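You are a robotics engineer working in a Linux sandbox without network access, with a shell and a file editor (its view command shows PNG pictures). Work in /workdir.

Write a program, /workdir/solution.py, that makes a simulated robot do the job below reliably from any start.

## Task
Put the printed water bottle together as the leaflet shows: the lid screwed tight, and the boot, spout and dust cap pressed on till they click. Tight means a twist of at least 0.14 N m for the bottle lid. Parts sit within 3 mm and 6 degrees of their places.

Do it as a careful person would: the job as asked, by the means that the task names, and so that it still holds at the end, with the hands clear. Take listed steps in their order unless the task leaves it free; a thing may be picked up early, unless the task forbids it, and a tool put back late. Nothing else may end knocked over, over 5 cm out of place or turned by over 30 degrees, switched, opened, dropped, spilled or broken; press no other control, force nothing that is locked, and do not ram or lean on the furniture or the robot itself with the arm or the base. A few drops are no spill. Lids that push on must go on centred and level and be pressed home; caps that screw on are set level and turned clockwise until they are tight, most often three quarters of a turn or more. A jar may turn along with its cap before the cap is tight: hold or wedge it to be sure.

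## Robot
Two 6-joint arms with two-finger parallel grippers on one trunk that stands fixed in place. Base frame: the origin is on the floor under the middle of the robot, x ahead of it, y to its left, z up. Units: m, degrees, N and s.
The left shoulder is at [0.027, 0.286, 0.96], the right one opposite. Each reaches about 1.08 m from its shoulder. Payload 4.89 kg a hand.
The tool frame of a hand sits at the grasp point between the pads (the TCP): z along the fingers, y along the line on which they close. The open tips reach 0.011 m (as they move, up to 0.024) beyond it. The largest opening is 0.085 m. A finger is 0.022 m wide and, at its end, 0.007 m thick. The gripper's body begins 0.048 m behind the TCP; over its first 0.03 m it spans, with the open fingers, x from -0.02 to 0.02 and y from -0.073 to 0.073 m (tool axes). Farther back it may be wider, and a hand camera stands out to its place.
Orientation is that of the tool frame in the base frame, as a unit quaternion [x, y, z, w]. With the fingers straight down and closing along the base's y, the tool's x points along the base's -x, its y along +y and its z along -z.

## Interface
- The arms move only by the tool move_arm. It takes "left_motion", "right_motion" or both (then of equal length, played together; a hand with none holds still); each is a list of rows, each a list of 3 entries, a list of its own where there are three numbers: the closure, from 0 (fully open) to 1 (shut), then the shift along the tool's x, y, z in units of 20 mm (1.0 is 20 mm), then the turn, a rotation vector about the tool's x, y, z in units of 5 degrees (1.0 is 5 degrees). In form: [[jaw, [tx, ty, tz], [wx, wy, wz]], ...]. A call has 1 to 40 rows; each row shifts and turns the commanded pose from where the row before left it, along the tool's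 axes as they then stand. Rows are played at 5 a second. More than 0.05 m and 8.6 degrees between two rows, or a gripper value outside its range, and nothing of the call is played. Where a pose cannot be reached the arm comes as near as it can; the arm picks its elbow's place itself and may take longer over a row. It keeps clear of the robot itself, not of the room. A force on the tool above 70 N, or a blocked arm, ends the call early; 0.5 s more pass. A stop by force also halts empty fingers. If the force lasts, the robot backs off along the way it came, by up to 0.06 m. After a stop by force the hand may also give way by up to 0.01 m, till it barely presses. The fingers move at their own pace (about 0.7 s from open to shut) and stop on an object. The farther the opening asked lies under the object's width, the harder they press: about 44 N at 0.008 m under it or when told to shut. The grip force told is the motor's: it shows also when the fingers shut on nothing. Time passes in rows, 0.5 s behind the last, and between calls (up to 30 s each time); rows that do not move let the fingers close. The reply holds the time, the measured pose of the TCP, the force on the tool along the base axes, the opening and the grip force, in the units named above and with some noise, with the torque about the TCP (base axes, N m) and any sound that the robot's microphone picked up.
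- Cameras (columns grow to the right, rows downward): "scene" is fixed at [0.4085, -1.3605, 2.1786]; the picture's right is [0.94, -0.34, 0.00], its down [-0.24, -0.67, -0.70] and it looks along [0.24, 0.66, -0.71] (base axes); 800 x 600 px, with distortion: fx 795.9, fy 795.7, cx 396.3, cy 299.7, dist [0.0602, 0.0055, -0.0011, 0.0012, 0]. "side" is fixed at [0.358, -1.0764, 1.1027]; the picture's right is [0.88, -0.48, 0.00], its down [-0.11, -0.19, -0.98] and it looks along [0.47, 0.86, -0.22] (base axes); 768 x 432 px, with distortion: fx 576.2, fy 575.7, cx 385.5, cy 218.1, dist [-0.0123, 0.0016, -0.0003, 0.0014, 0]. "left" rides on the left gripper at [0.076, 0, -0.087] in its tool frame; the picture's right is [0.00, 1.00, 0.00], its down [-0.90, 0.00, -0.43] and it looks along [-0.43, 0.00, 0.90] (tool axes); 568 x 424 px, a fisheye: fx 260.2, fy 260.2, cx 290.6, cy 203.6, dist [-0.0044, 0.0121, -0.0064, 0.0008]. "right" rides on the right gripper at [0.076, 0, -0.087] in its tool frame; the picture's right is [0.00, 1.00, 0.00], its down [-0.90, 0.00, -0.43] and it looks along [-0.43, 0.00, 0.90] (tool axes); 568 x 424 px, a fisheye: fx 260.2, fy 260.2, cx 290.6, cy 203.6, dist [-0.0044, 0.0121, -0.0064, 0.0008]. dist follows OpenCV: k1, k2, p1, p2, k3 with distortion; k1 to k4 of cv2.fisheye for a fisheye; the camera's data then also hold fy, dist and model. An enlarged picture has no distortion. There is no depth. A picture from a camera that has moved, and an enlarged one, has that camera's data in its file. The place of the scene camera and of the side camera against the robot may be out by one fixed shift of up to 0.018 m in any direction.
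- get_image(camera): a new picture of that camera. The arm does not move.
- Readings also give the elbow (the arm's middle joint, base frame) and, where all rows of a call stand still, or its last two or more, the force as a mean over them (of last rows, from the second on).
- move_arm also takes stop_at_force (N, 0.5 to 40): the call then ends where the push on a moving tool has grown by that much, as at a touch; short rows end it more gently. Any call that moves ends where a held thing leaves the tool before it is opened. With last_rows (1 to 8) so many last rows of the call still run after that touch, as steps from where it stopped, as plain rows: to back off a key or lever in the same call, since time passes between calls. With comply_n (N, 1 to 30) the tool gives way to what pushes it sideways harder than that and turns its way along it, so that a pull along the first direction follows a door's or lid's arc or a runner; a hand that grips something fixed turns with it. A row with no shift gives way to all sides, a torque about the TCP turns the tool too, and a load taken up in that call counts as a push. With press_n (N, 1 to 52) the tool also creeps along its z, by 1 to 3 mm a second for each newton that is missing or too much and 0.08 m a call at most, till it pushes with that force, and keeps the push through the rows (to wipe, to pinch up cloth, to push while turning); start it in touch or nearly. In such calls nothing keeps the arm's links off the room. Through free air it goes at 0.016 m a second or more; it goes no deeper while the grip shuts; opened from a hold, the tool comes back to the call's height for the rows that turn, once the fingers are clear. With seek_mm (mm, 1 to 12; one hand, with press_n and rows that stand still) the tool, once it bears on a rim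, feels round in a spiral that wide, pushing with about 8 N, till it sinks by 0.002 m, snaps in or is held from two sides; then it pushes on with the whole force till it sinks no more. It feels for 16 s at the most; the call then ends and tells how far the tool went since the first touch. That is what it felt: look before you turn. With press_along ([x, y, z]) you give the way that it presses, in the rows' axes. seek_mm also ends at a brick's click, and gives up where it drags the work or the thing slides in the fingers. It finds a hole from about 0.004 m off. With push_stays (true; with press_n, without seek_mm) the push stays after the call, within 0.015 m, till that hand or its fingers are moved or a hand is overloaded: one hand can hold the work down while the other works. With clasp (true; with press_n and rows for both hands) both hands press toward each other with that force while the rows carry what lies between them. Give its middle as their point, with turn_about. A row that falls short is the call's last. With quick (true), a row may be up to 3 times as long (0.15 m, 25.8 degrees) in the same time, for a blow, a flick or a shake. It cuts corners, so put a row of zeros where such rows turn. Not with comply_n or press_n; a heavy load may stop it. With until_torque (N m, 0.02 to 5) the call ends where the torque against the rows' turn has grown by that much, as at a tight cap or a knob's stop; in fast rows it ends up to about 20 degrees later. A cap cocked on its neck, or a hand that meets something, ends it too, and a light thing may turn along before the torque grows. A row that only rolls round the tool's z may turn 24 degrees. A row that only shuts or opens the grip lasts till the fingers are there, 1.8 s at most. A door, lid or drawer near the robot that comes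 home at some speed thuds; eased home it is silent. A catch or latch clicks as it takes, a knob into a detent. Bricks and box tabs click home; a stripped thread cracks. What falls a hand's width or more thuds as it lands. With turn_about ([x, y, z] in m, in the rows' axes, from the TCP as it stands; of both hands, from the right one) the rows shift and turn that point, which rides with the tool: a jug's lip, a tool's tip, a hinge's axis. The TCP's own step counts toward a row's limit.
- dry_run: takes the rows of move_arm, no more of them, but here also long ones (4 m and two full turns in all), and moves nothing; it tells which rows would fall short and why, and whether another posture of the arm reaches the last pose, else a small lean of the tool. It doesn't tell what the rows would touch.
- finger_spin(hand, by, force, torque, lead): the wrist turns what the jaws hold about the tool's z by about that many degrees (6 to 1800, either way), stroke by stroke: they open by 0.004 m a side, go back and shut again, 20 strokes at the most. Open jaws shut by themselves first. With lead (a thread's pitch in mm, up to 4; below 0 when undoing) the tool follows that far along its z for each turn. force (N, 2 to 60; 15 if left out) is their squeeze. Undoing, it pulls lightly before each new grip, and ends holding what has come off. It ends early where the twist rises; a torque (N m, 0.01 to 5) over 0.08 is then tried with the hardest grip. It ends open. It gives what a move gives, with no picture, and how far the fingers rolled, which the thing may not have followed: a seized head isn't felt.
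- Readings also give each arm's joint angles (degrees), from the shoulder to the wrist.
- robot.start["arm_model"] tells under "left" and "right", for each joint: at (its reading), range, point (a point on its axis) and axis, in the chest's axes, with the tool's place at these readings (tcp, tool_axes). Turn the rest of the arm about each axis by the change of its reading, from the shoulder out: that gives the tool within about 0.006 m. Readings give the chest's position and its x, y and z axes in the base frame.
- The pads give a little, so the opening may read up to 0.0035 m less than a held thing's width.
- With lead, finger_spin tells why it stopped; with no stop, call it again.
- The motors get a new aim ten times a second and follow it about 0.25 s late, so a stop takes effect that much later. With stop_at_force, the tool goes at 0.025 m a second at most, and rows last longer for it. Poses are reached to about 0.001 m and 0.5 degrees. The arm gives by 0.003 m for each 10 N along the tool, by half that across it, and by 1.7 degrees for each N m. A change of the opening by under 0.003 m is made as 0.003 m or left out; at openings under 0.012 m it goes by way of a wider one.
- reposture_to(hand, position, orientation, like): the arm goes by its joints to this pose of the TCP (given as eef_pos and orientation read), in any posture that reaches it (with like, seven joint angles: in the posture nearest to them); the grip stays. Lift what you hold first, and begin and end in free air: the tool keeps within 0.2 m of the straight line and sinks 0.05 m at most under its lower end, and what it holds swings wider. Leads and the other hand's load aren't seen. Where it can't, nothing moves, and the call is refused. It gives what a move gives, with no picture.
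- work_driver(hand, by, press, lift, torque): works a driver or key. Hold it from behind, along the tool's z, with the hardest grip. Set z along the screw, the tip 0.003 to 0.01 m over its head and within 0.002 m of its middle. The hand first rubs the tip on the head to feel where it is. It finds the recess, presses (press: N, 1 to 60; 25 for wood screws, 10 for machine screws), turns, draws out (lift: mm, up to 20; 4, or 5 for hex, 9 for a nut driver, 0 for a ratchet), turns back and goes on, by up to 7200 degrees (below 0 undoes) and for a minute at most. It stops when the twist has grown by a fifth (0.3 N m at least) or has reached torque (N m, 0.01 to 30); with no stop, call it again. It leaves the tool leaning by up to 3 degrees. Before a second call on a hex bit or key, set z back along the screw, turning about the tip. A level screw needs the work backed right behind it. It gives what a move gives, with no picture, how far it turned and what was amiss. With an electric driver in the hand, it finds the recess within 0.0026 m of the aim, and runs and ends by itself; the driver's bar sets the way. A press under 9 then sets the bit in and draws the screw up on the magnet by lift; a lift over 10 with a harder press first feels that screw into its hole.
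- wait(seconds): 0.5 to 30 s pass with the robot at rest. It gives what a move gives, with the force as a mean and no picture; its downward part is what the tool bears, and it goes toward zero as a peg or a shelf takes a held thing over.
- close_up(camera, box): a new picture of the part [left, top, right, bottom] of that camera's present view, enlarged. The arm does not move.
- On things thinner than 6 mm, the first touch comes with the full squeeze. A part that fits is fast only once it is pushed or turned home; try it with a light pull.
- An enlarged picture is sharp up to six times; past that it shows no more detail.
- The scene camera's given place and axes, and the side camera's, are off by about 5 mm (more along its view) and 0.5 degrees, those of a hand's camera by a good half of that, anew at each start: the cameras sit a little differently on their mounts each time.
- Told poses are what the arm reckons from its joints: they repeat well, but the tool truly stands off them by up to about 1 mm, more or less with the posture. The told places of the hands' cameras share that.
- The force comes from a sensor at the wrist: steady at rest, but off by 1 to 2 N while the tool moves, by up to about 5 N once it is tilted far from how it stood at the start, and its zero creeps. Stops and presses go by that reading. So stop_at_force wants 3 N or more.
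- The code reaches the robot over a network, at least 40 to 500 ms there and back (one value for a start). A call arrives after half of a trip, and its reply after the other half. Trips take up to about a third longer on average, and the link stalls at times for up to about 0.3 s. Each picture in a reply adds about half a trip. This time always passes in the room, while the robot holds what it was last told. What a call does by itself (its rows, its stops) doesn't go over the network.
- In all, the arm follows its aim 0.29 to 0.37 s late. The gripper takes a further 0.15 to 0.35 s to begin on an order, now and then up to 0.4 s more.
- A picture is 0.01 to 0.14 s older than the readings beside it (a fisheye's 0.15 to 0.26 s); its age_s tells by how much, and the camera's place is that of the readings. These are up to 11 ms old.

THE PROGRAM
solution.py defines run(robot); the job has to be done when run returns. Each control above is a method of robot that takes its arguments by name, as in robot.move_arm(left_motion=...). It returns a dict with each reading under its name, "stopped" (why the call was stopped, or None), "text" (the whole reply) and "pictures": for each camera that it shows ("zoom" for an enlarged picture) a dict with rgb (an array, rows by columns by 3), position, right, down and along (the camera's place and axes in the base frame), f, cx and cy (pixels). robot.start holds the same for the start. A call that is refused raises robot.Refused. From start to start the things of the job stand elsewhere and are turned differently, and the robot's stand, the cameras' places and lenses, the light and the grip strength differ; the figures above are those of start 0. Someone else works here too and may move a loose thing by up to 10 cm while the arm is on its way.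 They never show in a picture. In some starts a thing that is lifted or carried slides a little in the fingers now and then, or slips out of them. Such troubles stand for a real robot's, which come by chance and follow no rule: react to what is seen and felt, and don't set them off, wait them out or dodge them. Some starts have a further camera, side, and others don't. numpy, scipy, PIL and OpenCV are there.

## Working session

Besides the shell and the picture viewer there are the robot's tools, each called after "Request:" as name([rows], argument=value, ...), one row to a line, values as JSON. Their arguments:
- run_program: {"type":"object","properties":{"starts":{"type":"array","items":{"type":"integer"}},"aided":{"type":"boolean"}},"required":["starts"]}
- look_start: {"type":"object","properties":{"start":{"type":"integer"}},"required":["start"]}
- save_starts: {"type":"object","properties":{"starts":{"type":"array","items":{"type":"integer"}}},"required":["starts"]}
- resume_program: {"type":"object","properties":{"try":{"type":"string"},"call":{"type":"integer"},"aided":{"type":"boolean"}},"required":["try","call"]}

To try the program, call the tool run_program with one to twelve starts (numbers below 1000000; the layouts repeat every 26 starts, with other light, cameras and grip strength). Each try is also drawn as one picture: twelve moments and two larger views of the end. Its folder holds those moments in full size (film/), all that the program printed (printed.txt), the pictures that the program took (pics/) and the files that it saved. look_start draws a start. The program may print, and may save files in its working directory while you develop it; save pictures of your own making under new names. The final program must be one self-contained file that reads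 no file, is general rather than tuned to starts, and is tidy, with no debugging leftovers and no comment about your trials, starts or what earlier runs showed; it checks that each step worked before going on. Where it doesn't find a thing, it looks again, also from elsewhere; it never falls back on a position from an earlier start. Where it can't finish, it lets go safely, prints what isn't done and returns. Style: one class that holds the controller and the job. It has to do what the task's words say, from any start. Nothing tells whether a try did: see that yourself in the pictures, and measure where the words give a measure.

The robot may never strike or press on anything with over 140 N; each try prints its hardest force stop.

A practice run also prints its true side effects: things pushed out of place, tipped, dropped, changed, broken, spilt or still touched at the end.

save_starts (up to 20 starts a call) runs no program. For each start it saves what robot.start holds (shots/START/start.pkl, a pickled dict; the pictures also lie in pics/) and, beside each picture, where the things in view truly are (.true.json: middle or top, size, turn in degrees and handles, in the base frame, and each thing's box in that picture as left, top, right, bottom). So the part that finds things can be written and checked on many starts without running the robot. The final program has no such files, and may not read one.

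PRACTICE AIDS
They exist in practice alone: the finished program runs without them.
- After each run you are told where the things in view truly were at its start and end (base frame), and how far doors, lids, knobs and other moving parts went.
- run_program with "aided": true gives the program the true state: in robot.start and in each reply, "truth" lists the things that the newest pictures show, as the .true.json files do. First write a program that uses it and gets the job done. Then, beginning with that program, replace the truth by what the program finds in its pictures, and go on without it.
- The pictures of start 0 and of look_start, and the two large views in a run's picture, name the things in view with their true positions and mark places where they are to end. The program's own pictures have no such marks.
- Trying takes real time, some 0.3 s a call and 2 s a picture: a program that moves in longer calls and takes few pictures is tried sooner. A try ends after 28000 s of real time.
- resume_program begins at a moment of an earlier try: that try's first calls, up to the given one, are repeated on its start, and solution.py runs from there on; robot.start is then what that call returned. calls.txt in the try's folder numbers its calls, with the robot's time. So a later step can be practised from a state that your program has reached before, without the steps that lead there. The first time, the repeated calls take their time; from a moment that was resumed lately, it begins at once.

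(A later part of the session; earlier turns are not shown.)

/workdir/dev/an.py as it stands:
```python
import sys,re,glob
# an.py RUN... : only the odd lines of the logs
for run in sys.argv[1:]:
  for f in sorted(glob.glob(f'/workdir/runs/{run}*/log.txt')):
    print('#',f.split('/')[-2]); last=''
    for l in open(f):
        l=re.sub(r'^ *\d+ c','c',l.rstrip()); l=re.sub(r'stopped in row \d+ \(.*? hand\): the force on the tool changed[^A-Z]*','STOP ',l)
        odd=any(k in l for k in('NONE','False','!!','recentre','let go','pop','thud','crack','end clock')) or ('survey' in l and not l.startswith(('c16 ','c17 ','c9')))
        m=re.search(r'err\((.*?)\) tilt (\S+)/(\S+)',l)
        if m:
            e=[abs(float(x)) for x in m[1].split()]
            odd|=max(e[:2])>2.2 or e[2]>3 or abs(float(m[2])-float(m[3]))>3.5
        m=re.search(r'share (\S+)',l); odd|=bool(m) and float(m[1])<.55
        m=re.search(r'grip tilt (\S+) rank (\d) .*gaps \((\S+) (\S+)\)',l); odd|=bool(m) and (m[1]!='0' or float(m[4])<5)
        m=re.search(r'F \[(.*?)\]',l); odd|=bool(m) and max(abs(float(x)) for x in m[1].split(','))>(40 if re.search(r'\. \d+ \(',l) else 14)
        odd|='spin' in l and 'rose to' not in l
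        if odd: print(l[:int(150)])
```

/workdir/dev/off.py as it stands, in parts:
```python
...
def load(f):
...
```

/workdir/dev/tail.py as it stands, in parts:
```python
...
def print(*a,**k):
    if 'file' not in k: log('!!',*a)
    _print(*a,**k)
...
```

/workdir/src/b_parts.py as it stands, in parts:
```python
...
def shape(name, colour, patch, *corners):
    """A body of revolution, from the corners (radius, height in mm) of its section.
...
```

```bash
cd /workdir; python3 dev/an.py 042; cat dev/tail.py; cat build.sh
```

```text
# 042_start10
c102 grip tilt -45 rank 0 tool 37 q6 36 gaps (14.8 14.3)
c112 let go lean 0 drop -0.4
c164 held share 0.81 off grip (-0.8 -0.4 0.2) 0.3 deg w 56.8 err(2.4 0.8 -0.3) tilt 0.4/1
c177 look carry loop left OK 2 (748.7 -10.1 849.1) share 0.82 err(1.6 0.7 1.1) tilt 6.0/0 vs seat (-0.8 0.7 0.3)
c319    . 50 (750.3 -10.9 902.2) F [-6.1, -2.0, 50.3] w 27.6
c373 !! The bottle is put together.
c374 end clock 812.0
# 042_start27
c21 look boot right OK 2 (876.9 -174.4 754.7) share 0.99 err(-0.1 -0.4 4.7) tilt 0.0/0
c30 look boot right OK 2 (877.1 -174.5 754.8) share 0.98 err(0.1 -0.5 4.8) tilt 0.1/0
c35 stand-off share 0.95 err(-1.5 1.7 4.8) tilt 0.1/0 w 3.6
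c45 look boot right OK 2 (747.4 -2.5 755.1) share 0.99 err(0.4 -0.5 5.1) tilt 0.1/0 vs seat (-0.6 -0.6 5.3)
c102 grip tilt 45 rank 2 tool 47 q6 53 gaps (17.0 14.0)
c109 held share 0.34 off grip (-9.2 0.4 -3.1) 4.6 deg w 56.1 err(1.2 1.0 3.3) tilt 93.5/90
c112 let go lean 0 drop 0.3
c175 lower False (0.0 0.0 44.3)
c252 grip tilt -15 rank 0 tool 1 q6 -35 gaps (5.6 32.6)
c255 stand-off share 0.00 err(-72.1 -46.4 5.8) tilt 13.7/0 w 72.3
c255 !! the lid has been moved; trying again
c263 look lid right NONE 2 (903.0 -335.0 761.0) share 0.00 err(-82.0 -52.0 8.0) tilt 4.6/0
c268 grip tilt -15 rank 0 tool 15 q6 -47 gaps (5.4 31.1)
c278 let go lean 0 drop -0.8
c365 grip tilt -30 rank 2 tool 21 q6 34 gaps (3.1 15.7)
c374 let go lean 0 drop 2.2
c404    . 50 (742.0 -0.9 900.9) F [-4.5, -2.6, 50.6] w 27.1
c456 !! The bottle is put together.
c457 end clock 1022.0
# 042_start29
c102 grip tilt -60 rank 0 tool 27 q6 -63 gaps (18.6 20.7)
c109 held share 0.11 off grip (0.6 0.9 -1.5) 1.4 deg w 55.4 err(2.8 3.9 30.0) tilt 88.7/90
c110 !! the bottle slipped out of the fingers; trying again
c111    .  (748.1 -0.5 946.6) F [0.3, 0.2, 0.0] w 85.0  thud, thud
c118 look bottle left NONE 2 (869.1 325.8 796.5) share 0.23 err(838.1 -886.2 768.5) tilt 11.5/90
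c134 survey bottle 0.19/0.18;
c138 recentre
c142 look bottle right OK 2 (881.0 -188.4 732.6) share 0.40 err(850.0 -1400.4 704.6) tilt 88.7/90
c142 !! there is no room for the fingers at the bottle; trying again
c154 look bottle right NONE 4 (906.3 -229.4 772.5) share 0.35 err(875.3 -1441.4 744.5) tilt 116.4/90
c170 survey bottle 0.30/0.22;
c175 recentre
c179 look bottle right OK 2 (890.5 -402.1 740.6) share 0.44 err(859.5 -1614.1 712.6) tilt 89.9/90
c179 !! there is no room for the fingers at the bottle; trying again
c187 look bottle right OK 2 (890.3 -402.0 742.0) share 0.45 err(859.3 -1614.0 714.0) tilt 90.4/90
c187 !! there is no room for the fingers at the bottle; trying again
c195 look bottle right OK 2 (890.7 -401.9 740.3) share 0.46 err(859.7 -1613.9 712.3) tilt 90.0/90
c195 !! there is no room for the fingers at the bottle; trying again
c203 look bottle right OK 2 (890.6 -401.9 741.3) share 0.45 err(859.6 -1613.9 713.3) tilt 89.9/90
c203 !! there is no room for the fingers at the bottle; trying again
c211 look bottle right OK 2 (890.5 -401.9 740.5) share 0.46 err(859.5 -1613.9 712.5) tilt 90.0/90
c211 !! there is no room for the fingers at the bottle; trying again
c219 look bottle right OK 2 (890.5 -402.0 741.2) share 0.46 err(859.5 -1614.0 713.2) tilt 90.0/90
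c219 !! there is no room for the fingers at the bottle; trying again
c227 look bottle right OK 2 (890.5 -402.2 740.0) share 0.46 err(859.5 -1614.2 712.0) tilt 89.9/90
c227 !! there is no room for the fingers at the bottle; trying again
c235 look bottle right OK 2 (890.5 -402.0 741.3) share 0.44 err(859.5 -1614.0 713.3) tilt 90.0/90
c235 !! there is no room for the fingers at the bottle; trying again
c243 look bottle right OK 2 (890.5 -402.1 740.9) share 0.46 err(859.5 -1614.1 712.9) tilt 90.1/90
c243 !! there is no room for the fingers at the bottle; trying again
c251 look bottle right OK 2 (890.4 -402.0 740.8) share 0.46 err(859.4 -1614.0 712.8) tilt 89.9/90
c251 !! there is no room for the fingers at the bottle; trying again
c259 look bottle right OK 2 (890.7 -401.2 744.5) share 0.44 err(859.7 -1613.2 716.5) tilt 89.9/90
c259 !! there is no room for the fingers at the bottle; trying again
c267 look bottle right OK 2 (890.5 -401.9 740.4) share 0.40 err(859.5 -1613.9 712.4) tilt 90.4/90
c267 !! there is no room for the fingers at the bottle; trying again
c275 look bottle right OK 2 (890.5 -402.3 739.5) share 0.46 err(859.5 -1614.3 711.5) tilt 90.0/90
c275 !! there is no room for the fingers at the bottle; trying again
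c283 look bottle right OK 2 (890.6 -401.3 744.0) share 0.44 err(859.6 -1613.3 716.0) tilt 89.8/90
c283 !! there is no room for the fingers at the bottle; trying again
c291 look bottle right OK 2 (890.4 -402.0 741.0) share 0.45 err(859.4 -1614.0 713.0) tilt 90.0/90
c291 !! there is no room for the fingers at the bottle; trying again
c301 look bottle right OK 2 (890.5 -402.0 742.4) share 0.46 err(859.5 -1614.0 714.4) tilt 89.8/90
c301 !! there is no room for the fingers at the bottle; trying again
c311 look bottle right OK 2 (890.5 -402.0 741.5) share 0.44 err(859.5 -1614.0 713.5) tilt 89.8/90
c311 !! there is no room for the fingers at the bottle; trying again
c319 look bottle right OK 2 (890.5 -402.1 741.7) share 0.45 err(859.5 -1614.1 713.7) tilt 89.9/90
c319 !! there is no room for the fingers at the bottle; trying again
c329 look bottle right OK 2 (890.4 -401.1 744.8) share 0.44 err(859.4 -1613.1 716.8) tilt 89.9/90
c329 !! there is no room for the fingers at the bottle; trying again
c337 look bottle right OK 2 (890.4 -398.3 754.4) share 0.45 err(859.4 -1610.3 726.4) tilt 90.6/90
c337 grip tilt 90 rank 2 tool 1 q6 170 gaps (7.8 9.1)
c340 stand-off share 0.14 err(856.3 -1612.0 726.5) tilt 90.7/90 w 78.4
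c340 !! the bottle has been moved; trying again
c340 !! Not done: bottle, carry loop, sealing ring, lid, straw, spout, dust cap; the bottle doesn't get to its place.
c341 end clock 727.7
# 042_start32
c21 look boot right OK 2 (893.5 -177.7 754.0) share 0.99 err(-0.5 -0.7 4.0) tilt 0.2/0
c30 look boot right OK 2 (893.7 -177.7 753.8) share 0.99 err(-0.3 -0.7 3.8) tilt 0.2/0
c35 stand-off share 0.96 err(-1.4 -2.6 3.8) tilt 0.2/0 w 3.6
c45 look boot right OK 2 (724.0 -1.7 754.0) share 0.99 err(-0.0 -0.7 4.0) tilt 0.2/0 vs seat (-0.1 0.3 4.5)
c102 grip tilt 45 rank 1 tool 38 q6 23 gaps (10.9 14.2)
c109 held share 0.81 off grip (-11.7 1.9 2.1) 5.9 deg w 56.1 err(10.0 0.4 -1.3) tilt 85.9/81
c112 let go lean 0 drop -8.2
c174 look carry loop left OK 2 (723.7 -2.6 847.2) share 0.79 err(-0.3 -1.1 -0.8) tilt 8.1/0 vs seat (-1.6 -0.1 -0.4)
c285 grip tilt -15 rank 1 tool 6 q6 -15 gaps (2.8 16.7)
c294 let go lean 0 drop -0.9
c323    . 50 (717.8 2.2 900.4) F [-3.3, -0.8, 49.0] w 27.7
c376 !! The bottle is put together.
c377 end clock 859.9
# 042_start35
c102 grip tilt -30 rank 2 tool 61 q6 -149 gaps (13.2 13.5)
c112 let go lean 0 drop -0.7
c157 !! the carry loop slipped out of the fingers; trying again
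c188 look carry loop left OK 2 (748.8 -1.8 847.6) share 0.71 err(-0.1 0.4 -0.4) tilt 6.8/0 vs seat (-0.4 0.7 -0.4)
c199    .  (859.3 153.9 925.1) F [0.6, 0.3, -0.4] w 0.0 stopped in row 8 (left hand): the held thing left the tool; the commanded p thud
c199 !! the sealing ring slipped out of the fingers; trying again
c200    .  (748.2 -1.6 947.3) F [0.2, 0.4, 0.3] w 85.2  thud, thud, thud
c207 look sealing ring left NONE 2 (859.6 177.7 742.5) share 0.00 err(-452.4 1587.7 715.5) tilt 0.0/90
c212 look sealing ring left NONE 2 (786.9 579.8 747.3) share 0.00 err(-525.1 1989.8 720.3) tilt 0.6/90
c227 survey ring 0.26;
c236 look sealing ring left NONE 4 (689.6 540.3 786.3) share 0.12 err(-622.4 1950.3 759.3) tilt 82.9/90
c252 survey ring 0.37;
c261 look sealing ring left NONE 4 (689.6 540.4 786.3) share 0.12 err(-622.4 1950.4 759.3) tilt 96.2/90
c277 survey ring 0.42;
c286 look sealing ring left NONE 4 (723.9 536.7 793.1) share 0.16 err(-588.1 1946.7 766.1) tilt 86.6/90
c302 survey ring 0.41;
c302 !! Not done: sealing ring, lid, straw, spout, dust cap; the sealing ring can't be found.
c303 end clock 702.1
# 042_start37
c20 look boot left OK 2 (868.1 5.9 757.6) share 0.99 err(0.1 -0.1 7.6) tilt 0.7/0
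c29 look boot left OK 2 (867.7 5.2 758.0) share 0.99 err(-0.3 -0.8 8.0) tilt 0.5/0
c36 stand-off share 0.96 err(-61.6 14.9 8.0) tilt 0.2/0 w 27.9
c36 !! the fingers missed the boot; trying again
c41 recentre
c46 look boot left OK 2 (926.7 -12.0 758.6) share 0.99 err(0.7 -1.0 8.6) tilt 0.4/0
c46 grip tilt -10 rank 0 tool 10 q6 -42 gaps (15.2 65.9)
c51 stand-off share 0.95 err(-3.5 3.2 7.1) tilt 0.1/1 w 3.3
c61 look boot left OK 2 (748.0 -3.4 757.9) share 0.98 err(-0.0 -1.4 7.9) tilt 0.4/0 vs seat (0.1 -1.4 7.9)
c109 survey bottle 0.80; loop 0.69; ring 0.81/0.24; lid 0.68; straw 0.68; spout 0.78; cap 0.73;
c119 grip tilt 45 rank 2 tool 47 q6 41 gaps (16.9 14.0)
c126 held share 0.41 off grip (-1.2 -0.4 0.7) 0.6 deg w 56.1 err(1.3 -0.1 -0.1) tilt 90.3/90
c129 let go lean 0 drop -1.0
c401 !! The bottle is put together.
c402 end clock 920.3


# ================= development only
import time, pickle, os, traceback
np.set_printoptions(suppress=True,linewidth=200,precision=4)
NAMES=dict(zip(['boot','bottle','carry loop','sealing ring','lid','straw','spout','dust cap'],['bottle boot','printed bottle','carry loop','sealing ring','bottle lid','drinking straw','drinking spout','dust cap']))
LOG=open('log.txt','w'); T0=time.time(); TRUTH={}; N=[0]
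def log(*a):
    print('%4d c%d'%(time.time()-T0,N[0]),*a,file=LOG); LOG.flush()
def mm(v): return '('+' '.join('%.1f'%(x/MM) for x in v)+')'
def overlay(view,poses,size=284):
    im=view.image; k=size/max(im.shape[:2])
    im=cv2.resize(np.clip(im*np.where(view.open,1.1,.7)[...,None],0,255).astype(np.uint8),None,fx=k,fy=k,interpolation=cv2.INTER_AREA)
    for q in poses:
        e=match(q.part,q.base,q.axis,view,1.2*MM,3*MM)
        for p,r,c,o in zip(project(view,e.points),e.rim,e.clear,e.off):
            ok=c>.4 and abs(o)<.6*MM
            cv2.circle(im,tuple(int(x) for x in ((p+.5)*k-.5)*8),8,((0,255,0) if r else (255,255,0)) if ok else (255,0,0),-1,cv2.LINE_AA,3)
    out=np.zeros((size,size,3),np.uint8); out[:im.shape[0],:im.shape[1]]=im[:size,:size]
    return out
def keep(tag,views,pose):
    os.makedirs('ov',exist_ok=True)
    name='ov/%03d_%s_%s'%(N[0],tag,pose.part.name.split()[-1])
    cv2.imwrite(name+'.jpg',np.hstack([overlay(v,[pose]) for v in views])[...,::-1])
    slim=[{k:([(t.part.name,t.base,t.axis) for t in x] if k=='things' else x) for k,x in vars(v).items() if k not in('image','logs','maps','open')} for v in views]
    pickle.dump(dict(views=slim,part=pose.part.name,base=pose.base,axis=pose.axis,truth=TRUTH.get(NAMES[pose.part.name])),open(name+'.pkl','wb'))
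def err(pose):
    t=TRUTH.get(NAMES[pose.part.name])
    if not t: return ''
    c=np.array(t['centre'])-(heading(t['yaw'])*.0135 if pose.part is LOOP else 0)
    return 'err%s tilt %.1f/%d'%(mm(pose.middle-c),angle(pose.axis,UP),t['tilt'])
class Spy:
    def __init__(s,r): s.r=r; s.start=r.start; s.Refused=r.Refused
    def __getattr__(s,n):
        def call(**k):
            N[0]+=1; r=getattr(s.r,n)(**k)
            for t in r.get('truth') or []: TRUTH[t['name']]=t
            if n=='move_arm':
                o={a:b for a,b in k.items() if 'motion' not in a and a!='press_along'}; h='left' if 'left_motion' in k else 'right'
                if 'press_n' in o or r['stopped'] or r.get('heard'):
                    log('   .',o.get('press_n',''),mm(r[h+'_eef_pos']),'F',r[h+'_contact_force'],'w %.1f'%(r[h+'_width']/MM),(r['stopped'] or '')[:75],r.get('heard') or '')
            elif n=='finger_spin':
                h=k['hand']; log('   spin',k['by'],mm(r[h+'_eef_pos']),'w %.1f'%(r[h+'_width']/MM),r['stopped'],r.get('heard'),'|',r['text'][-200:].replace('\n',' / '))
            elif r.get('heard'): log('   heard',r['heard'])
            return r
        return call
_fit=fit; FITS=[]
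def fit(part,base,axis,views,*a,**k):
    p=_fit(part,base,axis,views,*a,**k); p.used=list(views); FITS.append(p); del FITS[:-12]; return p
_print=print
def print(*a,**k):
    if 'file' not in k: log('!!',*a)
    _print(*a,**k)
ALL={p.name:p for p in (*PARTS,BLOCK,MOUTH)}; NAMES[MOUTH.name]='printed bottle'
class Pk(pickle.Pickler):
    def persistent_id(s,o): return o.name if any(o is p for p in ALL.values()) else None
class Un(pickle.Unpickler):
    def persistent_load(s,n): return ALL[n]
def slim(p): return Rec(**{k:v for k,v in vars(p).items() if k not in('views','used')})
class Dev(Assembler):
    def advance(s):
        d={k:v for k,v in vars(s).items() if k not in('robot','state','held','run')}; d['guesses']={k:[slim(p) for p in v] for k,v in s.guesses.items()}; d['N']=N[0]
        os.makedirs('state',exist_ok=True); Pk(open('state/%03d.pkl'%N[0],'wb')).dump(d)
        log('==',PARTS[len(s.mounted)].name,'clicks',s.clicks); super().advance()
    def snap(s,t,r):
        v=super().snap(t,r); v.call=N[0]; v.white=s.arm.white; v.width=float(s.reading('width')); return v
    def survey(s,parts):
        super().survey(parts)
        log('survey',*['%s %s;'%(p.name.split()[-1],'/'.join('%.2f'%q.share for q in s.guesses[p.name])) for p in parts])
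        cv2.imwrite('map%03d.png'%N[0],(s.seen*100+s.boards*150).astype(np.uint8))
    def look(s,g,again=True):
        if not again: log('recentre')
        p=super().look(g,again)
        if not again: return p
        q=p or FITS[-1]; keep('look',[corrected(v,q.fix) for v in q.used],q)
        log('look',g.part.name,s.arm.name,'OK' if p else 'NONE',len(q.used),mm(q.middle),'share %.2f'%q.share,err(q),'vs seat '+mm(q.base-s.foot-UP*q.part.seat) if s.on_stack(q) else ''); return p
    def calibrate(s):
        try: super().calibrate()
        finally:
            q=FITS[-1]; keep('calib',[corrected(v,q.fix) for v in q.used],q); log('calib',s.arm.name,mm(q.fix[:3]),np.degrees(q.fix[3:]).round(2),mm(q.base),'share %.2f'%q.share,err(q))
    def plan_grip(s,pose):
        t=time.time(); g,side=super().plan_grip(pose); pl,ax=tool_pose(g,pose.base,pose.axis,side); j=inverse(s.arm,pl,ax)
        log('grip tilt',g.tilt,'rank',g.rank,'tool %.0f'%angle(ax[:,2],-UP),'q6 %.0f'%np.degrees(j[5]),'gaps',mm(s.gaps(j,hand_points(g.opening),s.things(but=pose.part)))); return g,side
    def measure_held(s):
        was=s.held; n=N[0]; super().measure_held()
        if n==N[0]: return
        q=s.held if s.held is not was else FITS[-1]; keep('held',q.used,q)
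        log('held share %.2f'%q.share,'off grip',mm(q.base-s.grip.base),'%.1f deg'%angle(q.axis,s.grip.axis),'w %.1f'%(s.reading('width')/MM),err(from_tool(q,*s.pose())))
    def grasp(s,pose):
        n=FITS[-1]
        try: super().grasp(pose)
        finally:
            a=FITS[-1]
            if a is not n: keep('stand',a.used,a); log('stand-off share %.2f'%a.share,err(a),'w %.1f'%(s.reading('width')/MM))
    def aim(s):
        was=s.foot
        try: return super().aim()
        finally:
            q=FITS[-1]
            if s.held and q.part is s.held.part.on: keep('aim',q.used,q); log('aim share %.2f'%q.share,'moved',mm(s.foot-was),err(q))
    def lower(s,side):
        r=super().lower(side); log('lower',r,mm(from_tool(s.held,*s.pose()).base-s.foot)); return r
    def put_down(s):
        log('put_down'); super().put_down()
    def let_go(s,g):
        if not s.on_stack(g): q=from_tool(s.held,*s.pose()); log('let go lean %.0f drop %.1f'%(angle(q.axis,UP),(lowest(q)-s.table)/MM))
        super().let_go(g)
    def hold_bottle(s):
        try: super().hold_bottle()
        finally: log('hold',s.arm.name,mm(s.pose()[0]-s.foot),'w %.1f'%(s.reading('width')/MM),s.reading('contact_force'))
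RESUME=None
def run(robot):
    if RESUME:
        import io,base64,zlib
        d=Dev.__new__(Dev); vars(d).update(Un(io.BytesIO(zlib.decompress(base64.b64decode(RESUME)))).load())
        d.robot,d.state,d.held=Spy(robot),robot.start,None; N[0]=d.N
        d.state=robot.wait(seconds=.5); N[0]+=1
        d.run=lambda:(d.assemble(),d.park(),print('done'))
    else: d=Dev(Spy(robot))
    try: d.run()
    except Exception: print(traceback.format_exc()[-900:])
    log('end clock',d.state['clock'])
#!/bin/bash
# build.sh [dev [run call]]
cd /workdir; cat src/[a-e]_*.py > solution.py
[ "$1" = dev ] && cat dev/tail.py >> solution.py
[ -n "$3" ] && python3 -c "
import base64,zlib,glob
print('RESUME=%r'%base64.b64encode(zlib.compress(open(glob.glob('runs/$2*/state/%03d.pkl'%$3)[0],'rb').read())))" >> solution.py
python3 -m pyflakes solution.py 2>/dev/null; python3 -c "import ast;ast.parse(open('solution.py').read())"; wc -l solution.py
```

```bash
cd /workdir; grep -n " c9[0-9] \| c10[0-9] \| c11[0-2] " runs/042_start29/log.txt | cut -c1-200; sed -n 100,112p runs/042_start29/calls.txt | cut -c1-260; ls runs/042_start29/pics | sed -n 28,50p; cat dev/ov.py; for r in runs/03[3-9]* runs/04*; do grep -B1 -H "slipped" $r/log.txt | grep -v "==" | cut -c1-150; done
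```

```text
18: 203 c93 survey bottle 0.66/0.22/0.19; loop 0.70; ring 0.58/0.26; lid 0.51; straw 0.63/0.28; spout 0.96; cap 0.83;
19: 214 c97 look straw right OK 2 (863.2 -272.2 814.8) share 0.91 err(0.2 0.8 -0.2) tilt 0.1/0 
20: 214 c97 == bottle clicks 0
21: 226 c102 look bottle left OK 2 (856.6 333.3 775.5) share 0.93 err(0.6 0.3 -0.5) tilt 87.4/90 
22: 227 c102 grip tilt -60 rank 0 tool 27 q6 -63 gaps (18.6 20.7)
23: 244 c107 stand-off share 0.88 err(0.0 0.5 0.1) tilt 88.5/90 w 55.0
24: 248 c108 put_down
25: 249 c109 held share 0.11 off grip (0.6 0.9 -1.5) 1.4 deg w 55.4 err(2.8 3.9 30.0) tilt 88.7/90
26: 252 c110    .  (866.6 307.7 892.2) F [0.7, 1.5, -1.3] w 46.4 stopped in row 3 (left hand): the held thing left the tool; the commanded p 
27: 252 c110 !! the bottle slipped out of the fingers; trying again
28: 255 c111    .  (748.1 -0.5 946.6) F [0.3, 0.2, 0.0] w 85.0  thud, thud
100 209.9 s close_up
101 213.2 s move_arm
102 213.3 s close_up
103 219.5 s move_arm
104 225.7 s move_arm
105 225.8 s close_up
106 229.1 s move_arm
107 231.4 s move_arm
108 233.7 s move_arm
109 233.8 s close_up
110 235.6 s move_arm
111 238.8 s move_arm
112 239.0 s close_up
037_zoom.png
040_zoom.json
040_zoom.png
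044_zoom.json
044_zoom.png
057_zoom.json
057_zoom.png
059_zoom.json
059_zoom.png
063_zoom.json
063_zoom.png
067_zoom.json
067_zoom.png
069_zoom.json
069_zoom.png
073_zoom.json
073_zoom.png
077_zoom.json
077_zoom.png
079_zoom.json
079_zoom.png
085_zoom.json
085_zoom.png
import sys,glob,cv2,numpy as np
# ov.py run cols pattern... : tiles of overlays
run=glob.glob(f'/workdir/runs/{sys.argv[1]}*')[0]; cols=int(sys.argv[2]); tiles=[]
for pat in sys.argv[3:]:
    for f in sorted(glob.glob(f'{run}/ov/{pat}*.jpg')):
        im=cv2.imread(f); h=im.shape[0]
        for k in range(im.shape[1]//h):
            t=im[:,k*h:(k+1)*h].copy(); cv2.putText(t,f.split('/')[-1][:-4],(3,12),0,.4,(0,0,255),1,cv2.LINE_AA); tiles.append(t)
tiles+=[tiles[0]*0]*(-len(tiles)%cols)
cv2.imwrite('/workdir/m1.png',np.vstack([np.hstack(tiles[i:i+cols]) for i in range(0,len(tiles),cols)]))
runs/033_start0/log.txt- 293 c166    .  (869.8 274.3 799.3) F [0.3, 0.0, -1.1] w 0.0 stopped in row 2 (left hand): the held thing left the tool; the c
runs/033_start0/log.txt: 293 c166 !! the sealing ring slipped out of the fingers; trying again
runs/034_start9/log.txt- 447 c179    .  (788.8 -20.1 923.5) F [0.2, -0.1, 0.0] w 0.0 stopped in row 12 (left hand): the held thing left the tool; the 
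runs/034_start9/log.txt: 447 c179 !! the sealing ring slipped out of the fingers; trying again
runs/036_start6/log.txt-1021 c327    .  (927.6 -553.7 803.3) F [-0.7, 0.9, -1.1] w 14.5 stopped in row 4 (right hand): the held thing left the tool; t
runs/036_start6/log.txt:1021 c327 !! the spout slipped out of the fingers; trying again
runs/036_start9/log.txt- 356 c181    .  (825.2 57.2 925.4) F [-0.2, -0.2, -0.8] w 0.0 stopped in row 10 (left hand): the held thing left the tool; the
runs/036_start9/log.txt: 356 c181 !! the sealing ring slipped out of the fingers; trying again
--
runs/036_start9/log.txt-1062 c416    .  (826.0 -112.8 910.5) F [0.4, 0.5, 0.0] w 41.7 stopped in row 7 (right hand): the held thing left the tool; the
runs/036_start9/log.txt:1062 c416 !! the dust cap slipped out of the fingers; trying again
--
runs/036_start9/log.txt-1196 c477    .  (826.8 -132.4 802.0) F [0.5, 0.3, 1.0] w 40.0 stopped in row 4 (right hand): the held thing left the tool; the
runs/036_start9/log.txt:1196 c477 !! the dust cap slipped out of the fingers; trying again
runs/042_start29/log.txt- 252 c110    .  (866.6 307.7 892.2) F [0.7, 1.5, -1.3] w 46.4 stopped in row 3 (left hand): the held thing left the tool; the
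runs/042_start29/log.txt: 252 c110 !! the bottle slipped out of the fingers; trying again
runs/042_start35/log.txt- 377 c157    .  (878.6 170.5 807.3) F [0.4, -0.3, -0.1] w 50.1 stopped in row 4 (left hand): the held thing left the tool; th
runs/042_start35/log.txt: 377 c157 !! the carry loop slipped out of the fingers; trying again
--
runs/042_start35/log.txt- 469 c199    .  (859.3 153.9 925.1) F [0.6, 0.3, -0.4] w 0.0 stopped in row 8 (left hand): the held thing left the tool; the 
runs/042_start35/log.txt: 469 c199 !! the sealing ring slipped out of the fingers; trying againgrep: runs/035_start9/log.txt: No such file or directory
```

```bash
cd /workdir; python3 - <<'E'
import cv2,numpy as np,glob,json
r='runs/042_start29/pics/'
ims=[]
for n in ('102','105','109'):
    im=cv2.imread(r+n+'_zoom.png'); k=480/max(im.shape[:2]); im=cv2.resize(im,None,fx=k,fy=k); o=np.zeros((480,480,3),np.uint8); o[:im.shape[0],:im.shape[1]]=im; ims.append(o)
cv2.imwrite('m1.png',np.hstack(ims))
E
grep -h "held share" runs/03[3-9]*/log.txt runs/042*/log.txt | grep "w 5[5-7]" | grep "/\(8[0-9]\|9[0-9]\|7[0-9]\)$" | cut -c1-140; grep -h "grip tilt" runs/03[3-9]*/log.txt runs/042*/log.txt | grep -v "tilt 0 " | cut -c1-100 | head -50
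```

```text
 202 c105 held share 0.42 off grip (-2.2 0.2 -0.1) 1.3 deg w 56.0 err(1.9 1.3 1.0) tilt 90.9/90
 264 c105 held share 0.45 off grip (-2.1 0.7 3.8) 1.4 deg w 55.9 err(3.0 1.1 -0.7) tilt 89.0/90
 284 c105 held share 0.51 off grip (0.9 0.3 0.6) 0.4 deg w 55.9 err(0.7 -0.2 -1.2) tilt 89.8/90
 291 c105 held share 0.56 off grip (0.2 -0.1 -0.4) 0.9 deg w 56.0 err(-0.2 -0.5 0.1) tilt 90.7/90
 344 c121 held share 0.36 off grip (-1.9 -2.2 3.9) 1.6 deg w 55.2 err(5.3 0.5 -1.1) tilt 89.0/90
 259 c105 held share 0.63 off grip (-0.4 0.5 -0.9) 0.1 deg w 56.0 err(-2.6 -0.2 -0.6) tilt 90.3/90
 210 c105 held share 0.47 off grip (0.6 -0.1 -0.1) 0.1 deg w 56.1 err(-1.6 -0.7 -0.2) tilt 89.8/90
 269 c116 held share 0.26 off grip (-0.0 -0.3 0.7) 0.7 deg w 56.1 err(19.9 -11.3 0.4) tilt 90.7/90
 319 c132 held share 0.79 off grip (-0.2 0.1 2.6) 0.3 deg w 56.1 err(-0.4 0.8 0.1) tilt 90.9/90
 204 c105 held share 0.45 off grip (-0.4 -0.7 2.3) 1.1 deg w 56.0 err(0.6 0.9 -0.4) tilt 89.6/90
 239 c109 held share 0.78 off grip (1.9 -0.6 0.4) 1.8 deg w 55.6 err(1.5 0.5 0.2) tilt 83.9/83
 247 c109 held share 0.34 off grip (-9.2 0.4 -3.1) 4.6 deg w 56.1 err(1.2 1.0 3.3) tilt 93.5/90
 249 c109 held share 0.11 off grip (0.6 0.9 -1.5) 1.4 deg w 55.4 err(2.8 3.9 30.0) tilt 88.7/90
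 232 c109 held share 0.81 off grip (-11.7 1.9 2.1) 5.9 deg w 56.1 err(10.0 0.4 -1.3) tilt 85.9/81
 268 c109 held share 0.80 off grip (0.3 -0.6 0.1) 0.4 deg w 56.0 err(1.1 0.4 0.0) tilt 90.3/90
 274 c126 held share 0.41 off grip (-1.2 -0.4 0.7) 0.6 deg w 56.1 err(1.3 -0.1 -0.1) tilt 90.3/90
 915 c364 grip tilt -15 rank 0 tool 3 q6 14 gaps (14.9 63.6)
 185 c98 grip tilt 45 rank 2 tool 47 q6 42 gaps (17.3 15.0)
 863 c347 grip tilt -15 rank 0 tool 3 q6 14 gaps (14.9 60.4)
 241 c98 grip tilt 45 rank 2 tool 47 q6 52 gaps (16.7 14.5)
 542 c224 grip tilt -15 rank 0 tool 1 q6 -36 gaps (5.4 31.4)
 965 c322 grip tilt -30 rank 2 tool 21 q6 34 gaps (1.0 12.9)
 999 c337 grip tilt -30 rank 2 tool 21 q6 34 gaps (2.1 12.9)
1030 c352 grip tilt -30 rank 2 tool 21 q6 34 gaps (1.7 12.6)
1063 c367 grip tilt -30 rank 2 tool 21 q6 34 gaps (2.3 12.8)
1096 c382 grip tilt -30 rank 2 tool 21 q6 34 gaps (4.1 12.8)
1129 c397 grip tilt -30 rank 2 tool 21 q6 34 gaps (2.5 13.2)
1163 c412 grip tilt 30 rank 2 tool 21 q6 119 gaps (2.9 5.2)
1199 c427 grip tilt -30 rank 2 tool 8 q6 2 gaps (2.6 4.5)
1235 c444 grip tilt -30 rank 2 tool 8 q6 2 gaps (1.4 4.6)
1267 c459 grip tilt -30 rank 2 tool 21 q6 34 gaps (1.7 12.4)
1302 c474 grip tilt -30 rank 2 tool 21 q6 -61 gaps (3.2 5.1)
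1339 c491 grip tilt -30 rank 2 tool 8 q6 2 gaps (1.4 4.2)
1364 c502 grip tilt -15 rank 2 tool 15 q6 -59 gaps (5.9 20.7)
 262 c98 grip tilt 60 rank 1 tool 33 q6 -34 gaps (8.5 15.6)
 271 c98 grip tilt -90 rank 0 tool 15 q6 -5 gaps (14.0 13.1)
 324 c114 grip tilt 45 rank 0 tool 45 q6 22 gaps (8.0 73.1)
1014 c306 grip tilt -15 rank 1 tool 5 q6 -6 gaps (2.4 29.4)
1049 c321 grip tilt -15 rank 1 tool 5 q6 -5 gaps (2.8 29.4)
1083 c336 grip tilt -15 rank 1 tool 5 q6 -5 gaps (2.1 29.5)
1118 c352 grip tilt -15 rank 1 tool 15 q6 -40 gaps (3.5 67.2)
1304 c414 grip tilt -135 rank 0 tool 31 q6 10 gaps (2.1 54.0)
1351 c430 grip tilt 60 rank 0 tool 30 q6 88 gaps (10.8 42.3)
 237 c98 grip tilt 45 rank 2 tool 47 q6 33 gaps (17.0 9.0)
 542 c223 grip tilt -20 rank 1 tool 9 q6 -135 gaps (2.0 39.8)
 651 c270 grip tilt -15 rank 0 tool 4 q6 -62 gaps (6.4 27.1)
1019 c361 grip tilt -60 rank 0 tool 51 q6 54 gaps (3.0 118.3)
1052 c376 grip tilt 75 rank 0 tool 36 q6 -117 gaps (4.4 115.7)
1085 c391 grip tilt 75 rank 1 tool 36 q6 -118 gaps (6.4 115.6)
1121 c406 grip tilt -60 rank 0 tool 51 q6 51 gaps (2.6 117.4)
1161 c423 grip tilt -60 rank 0 tool 51 q6 51 gaps (3.6 117.3)
1198 c438 grip tilt 75 rank 1 tool 36 q6 -120 gaps (5.9 115.5)
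1232 c453 grip tilt -60 rank 0 tool 51 q6 49 gaps (2.5 115.7)
1267 c468 grip tilt -60 rank 0 tool 51 q6 48 gaps (2.3 115.7)
1303 c483 grip tilt -60 rank 0 tool 51 q6 48 gaps (2.9 115.7)
1336 c498 grip tilt -60 rank 0 tool 51 q6 47 gaps (2.9 114.9)
1372 c513 grip tilt 75 rank 2 tool 36 q6 -124 gaps (8.6 114.7)
1410 c530 grip tilt 75 rank 1 tool 36 q6 -125 gaps (5.8 113.6)
1443 c545 grip tilt 75 rank 1 tool 36 q6 -125 gaps (3.9 112.0)
1478 c560 grip tilt 90 rank 0 tool 21 q6 -118 gaps (4.8 110.5)
1512 c575 grip tilt -90 rank 0 tool 21 q6 61 gaps (5.0 110.3)
1546 c590 grip tilt 75 rank 1 tool 36 q6 -127 gaps (4.1 109.5)
1578 c605 grip tilt 75 rank 1 tool 36 q6 -128 gaps (5.9 108.2)
1611 c620 grip tilt -90 rank 0 tool 21 q6 61 gaps (6.5 109.1)
1649 c637 grip tilt 75 rank 1 tool 36 q6 -128 gaps (5.7 106.5)
1686 c654 grip tilt -120 rank 0 tool 9 q6 68 gaps (8.3 98.0)[ WARN:0@0.015] global loadsave.cpp:275 findDecoder imread_('runs/042_start29/pics/102_zoom.png'): can't open/read file: check file path/integrity
Traceback (most recent call last):
  File "<stdin>", line 5, in <module>
AttributeError: 'NoneType' object has no attribute 'shape'
```

View /workdir/m1.png

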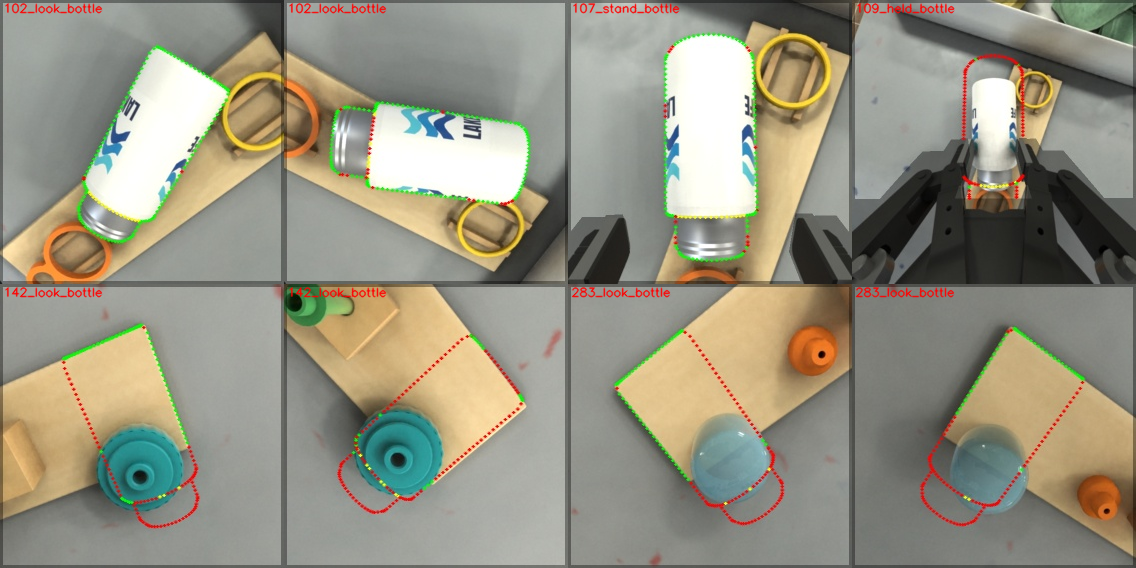

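```bash
cd /workdir; ls runs/042_start29/pics | sed -n 50,70p | tr '\n' ' '; python3 - <<'E'
import cv2,numpy as np,glob,json
r='runs/042_start29/pics/'
fs=[f for f in sorted(glob.glob(r+'*_zoom.png')) if 100<int(f.split('/')[-1][:3])<113]
ims=[]
for f in fs[1:4]:
    im=cv2.imread(f); k=480/max(im.shape[:2]); im=cv2.resize(im,None,fx=k,fy=k); o=np.zeros((480,480,3),np.uint8); o[:im.shape[0],:im.shape[1]]=im; ims.append(o); print(f, json.load(open(f[:-3]+'json'))['position'])
cv2.imwrite('m1.png',np.hstack(ims))
E
```

```text
085_zoom.png 088_zoom.json 088_zoom.png 090_zoom.json 090_zoom.png 094_zoom.json 094_zoom.png 098_zoom.json 098_zoom.png 100_zoom.json 100_zoom.png 103_zoom.json 103_zoom.png 105_zoom.json 105_zoom.png 107_zoom.json 107_zoom.png 111_zoom.json 111_zoom.png 113_zoom.json 113_zoom.png runs/042_start29/pics/105_zoom.png [0.7235, 0.2403, 1.1259]
runs/042_start29/pics/107_zoom.png [0.7247, 0.4201, 1.1253]
runs/042_start29/pics/111_zoom.png [0.7215, -0.0798, 1.1261]
```

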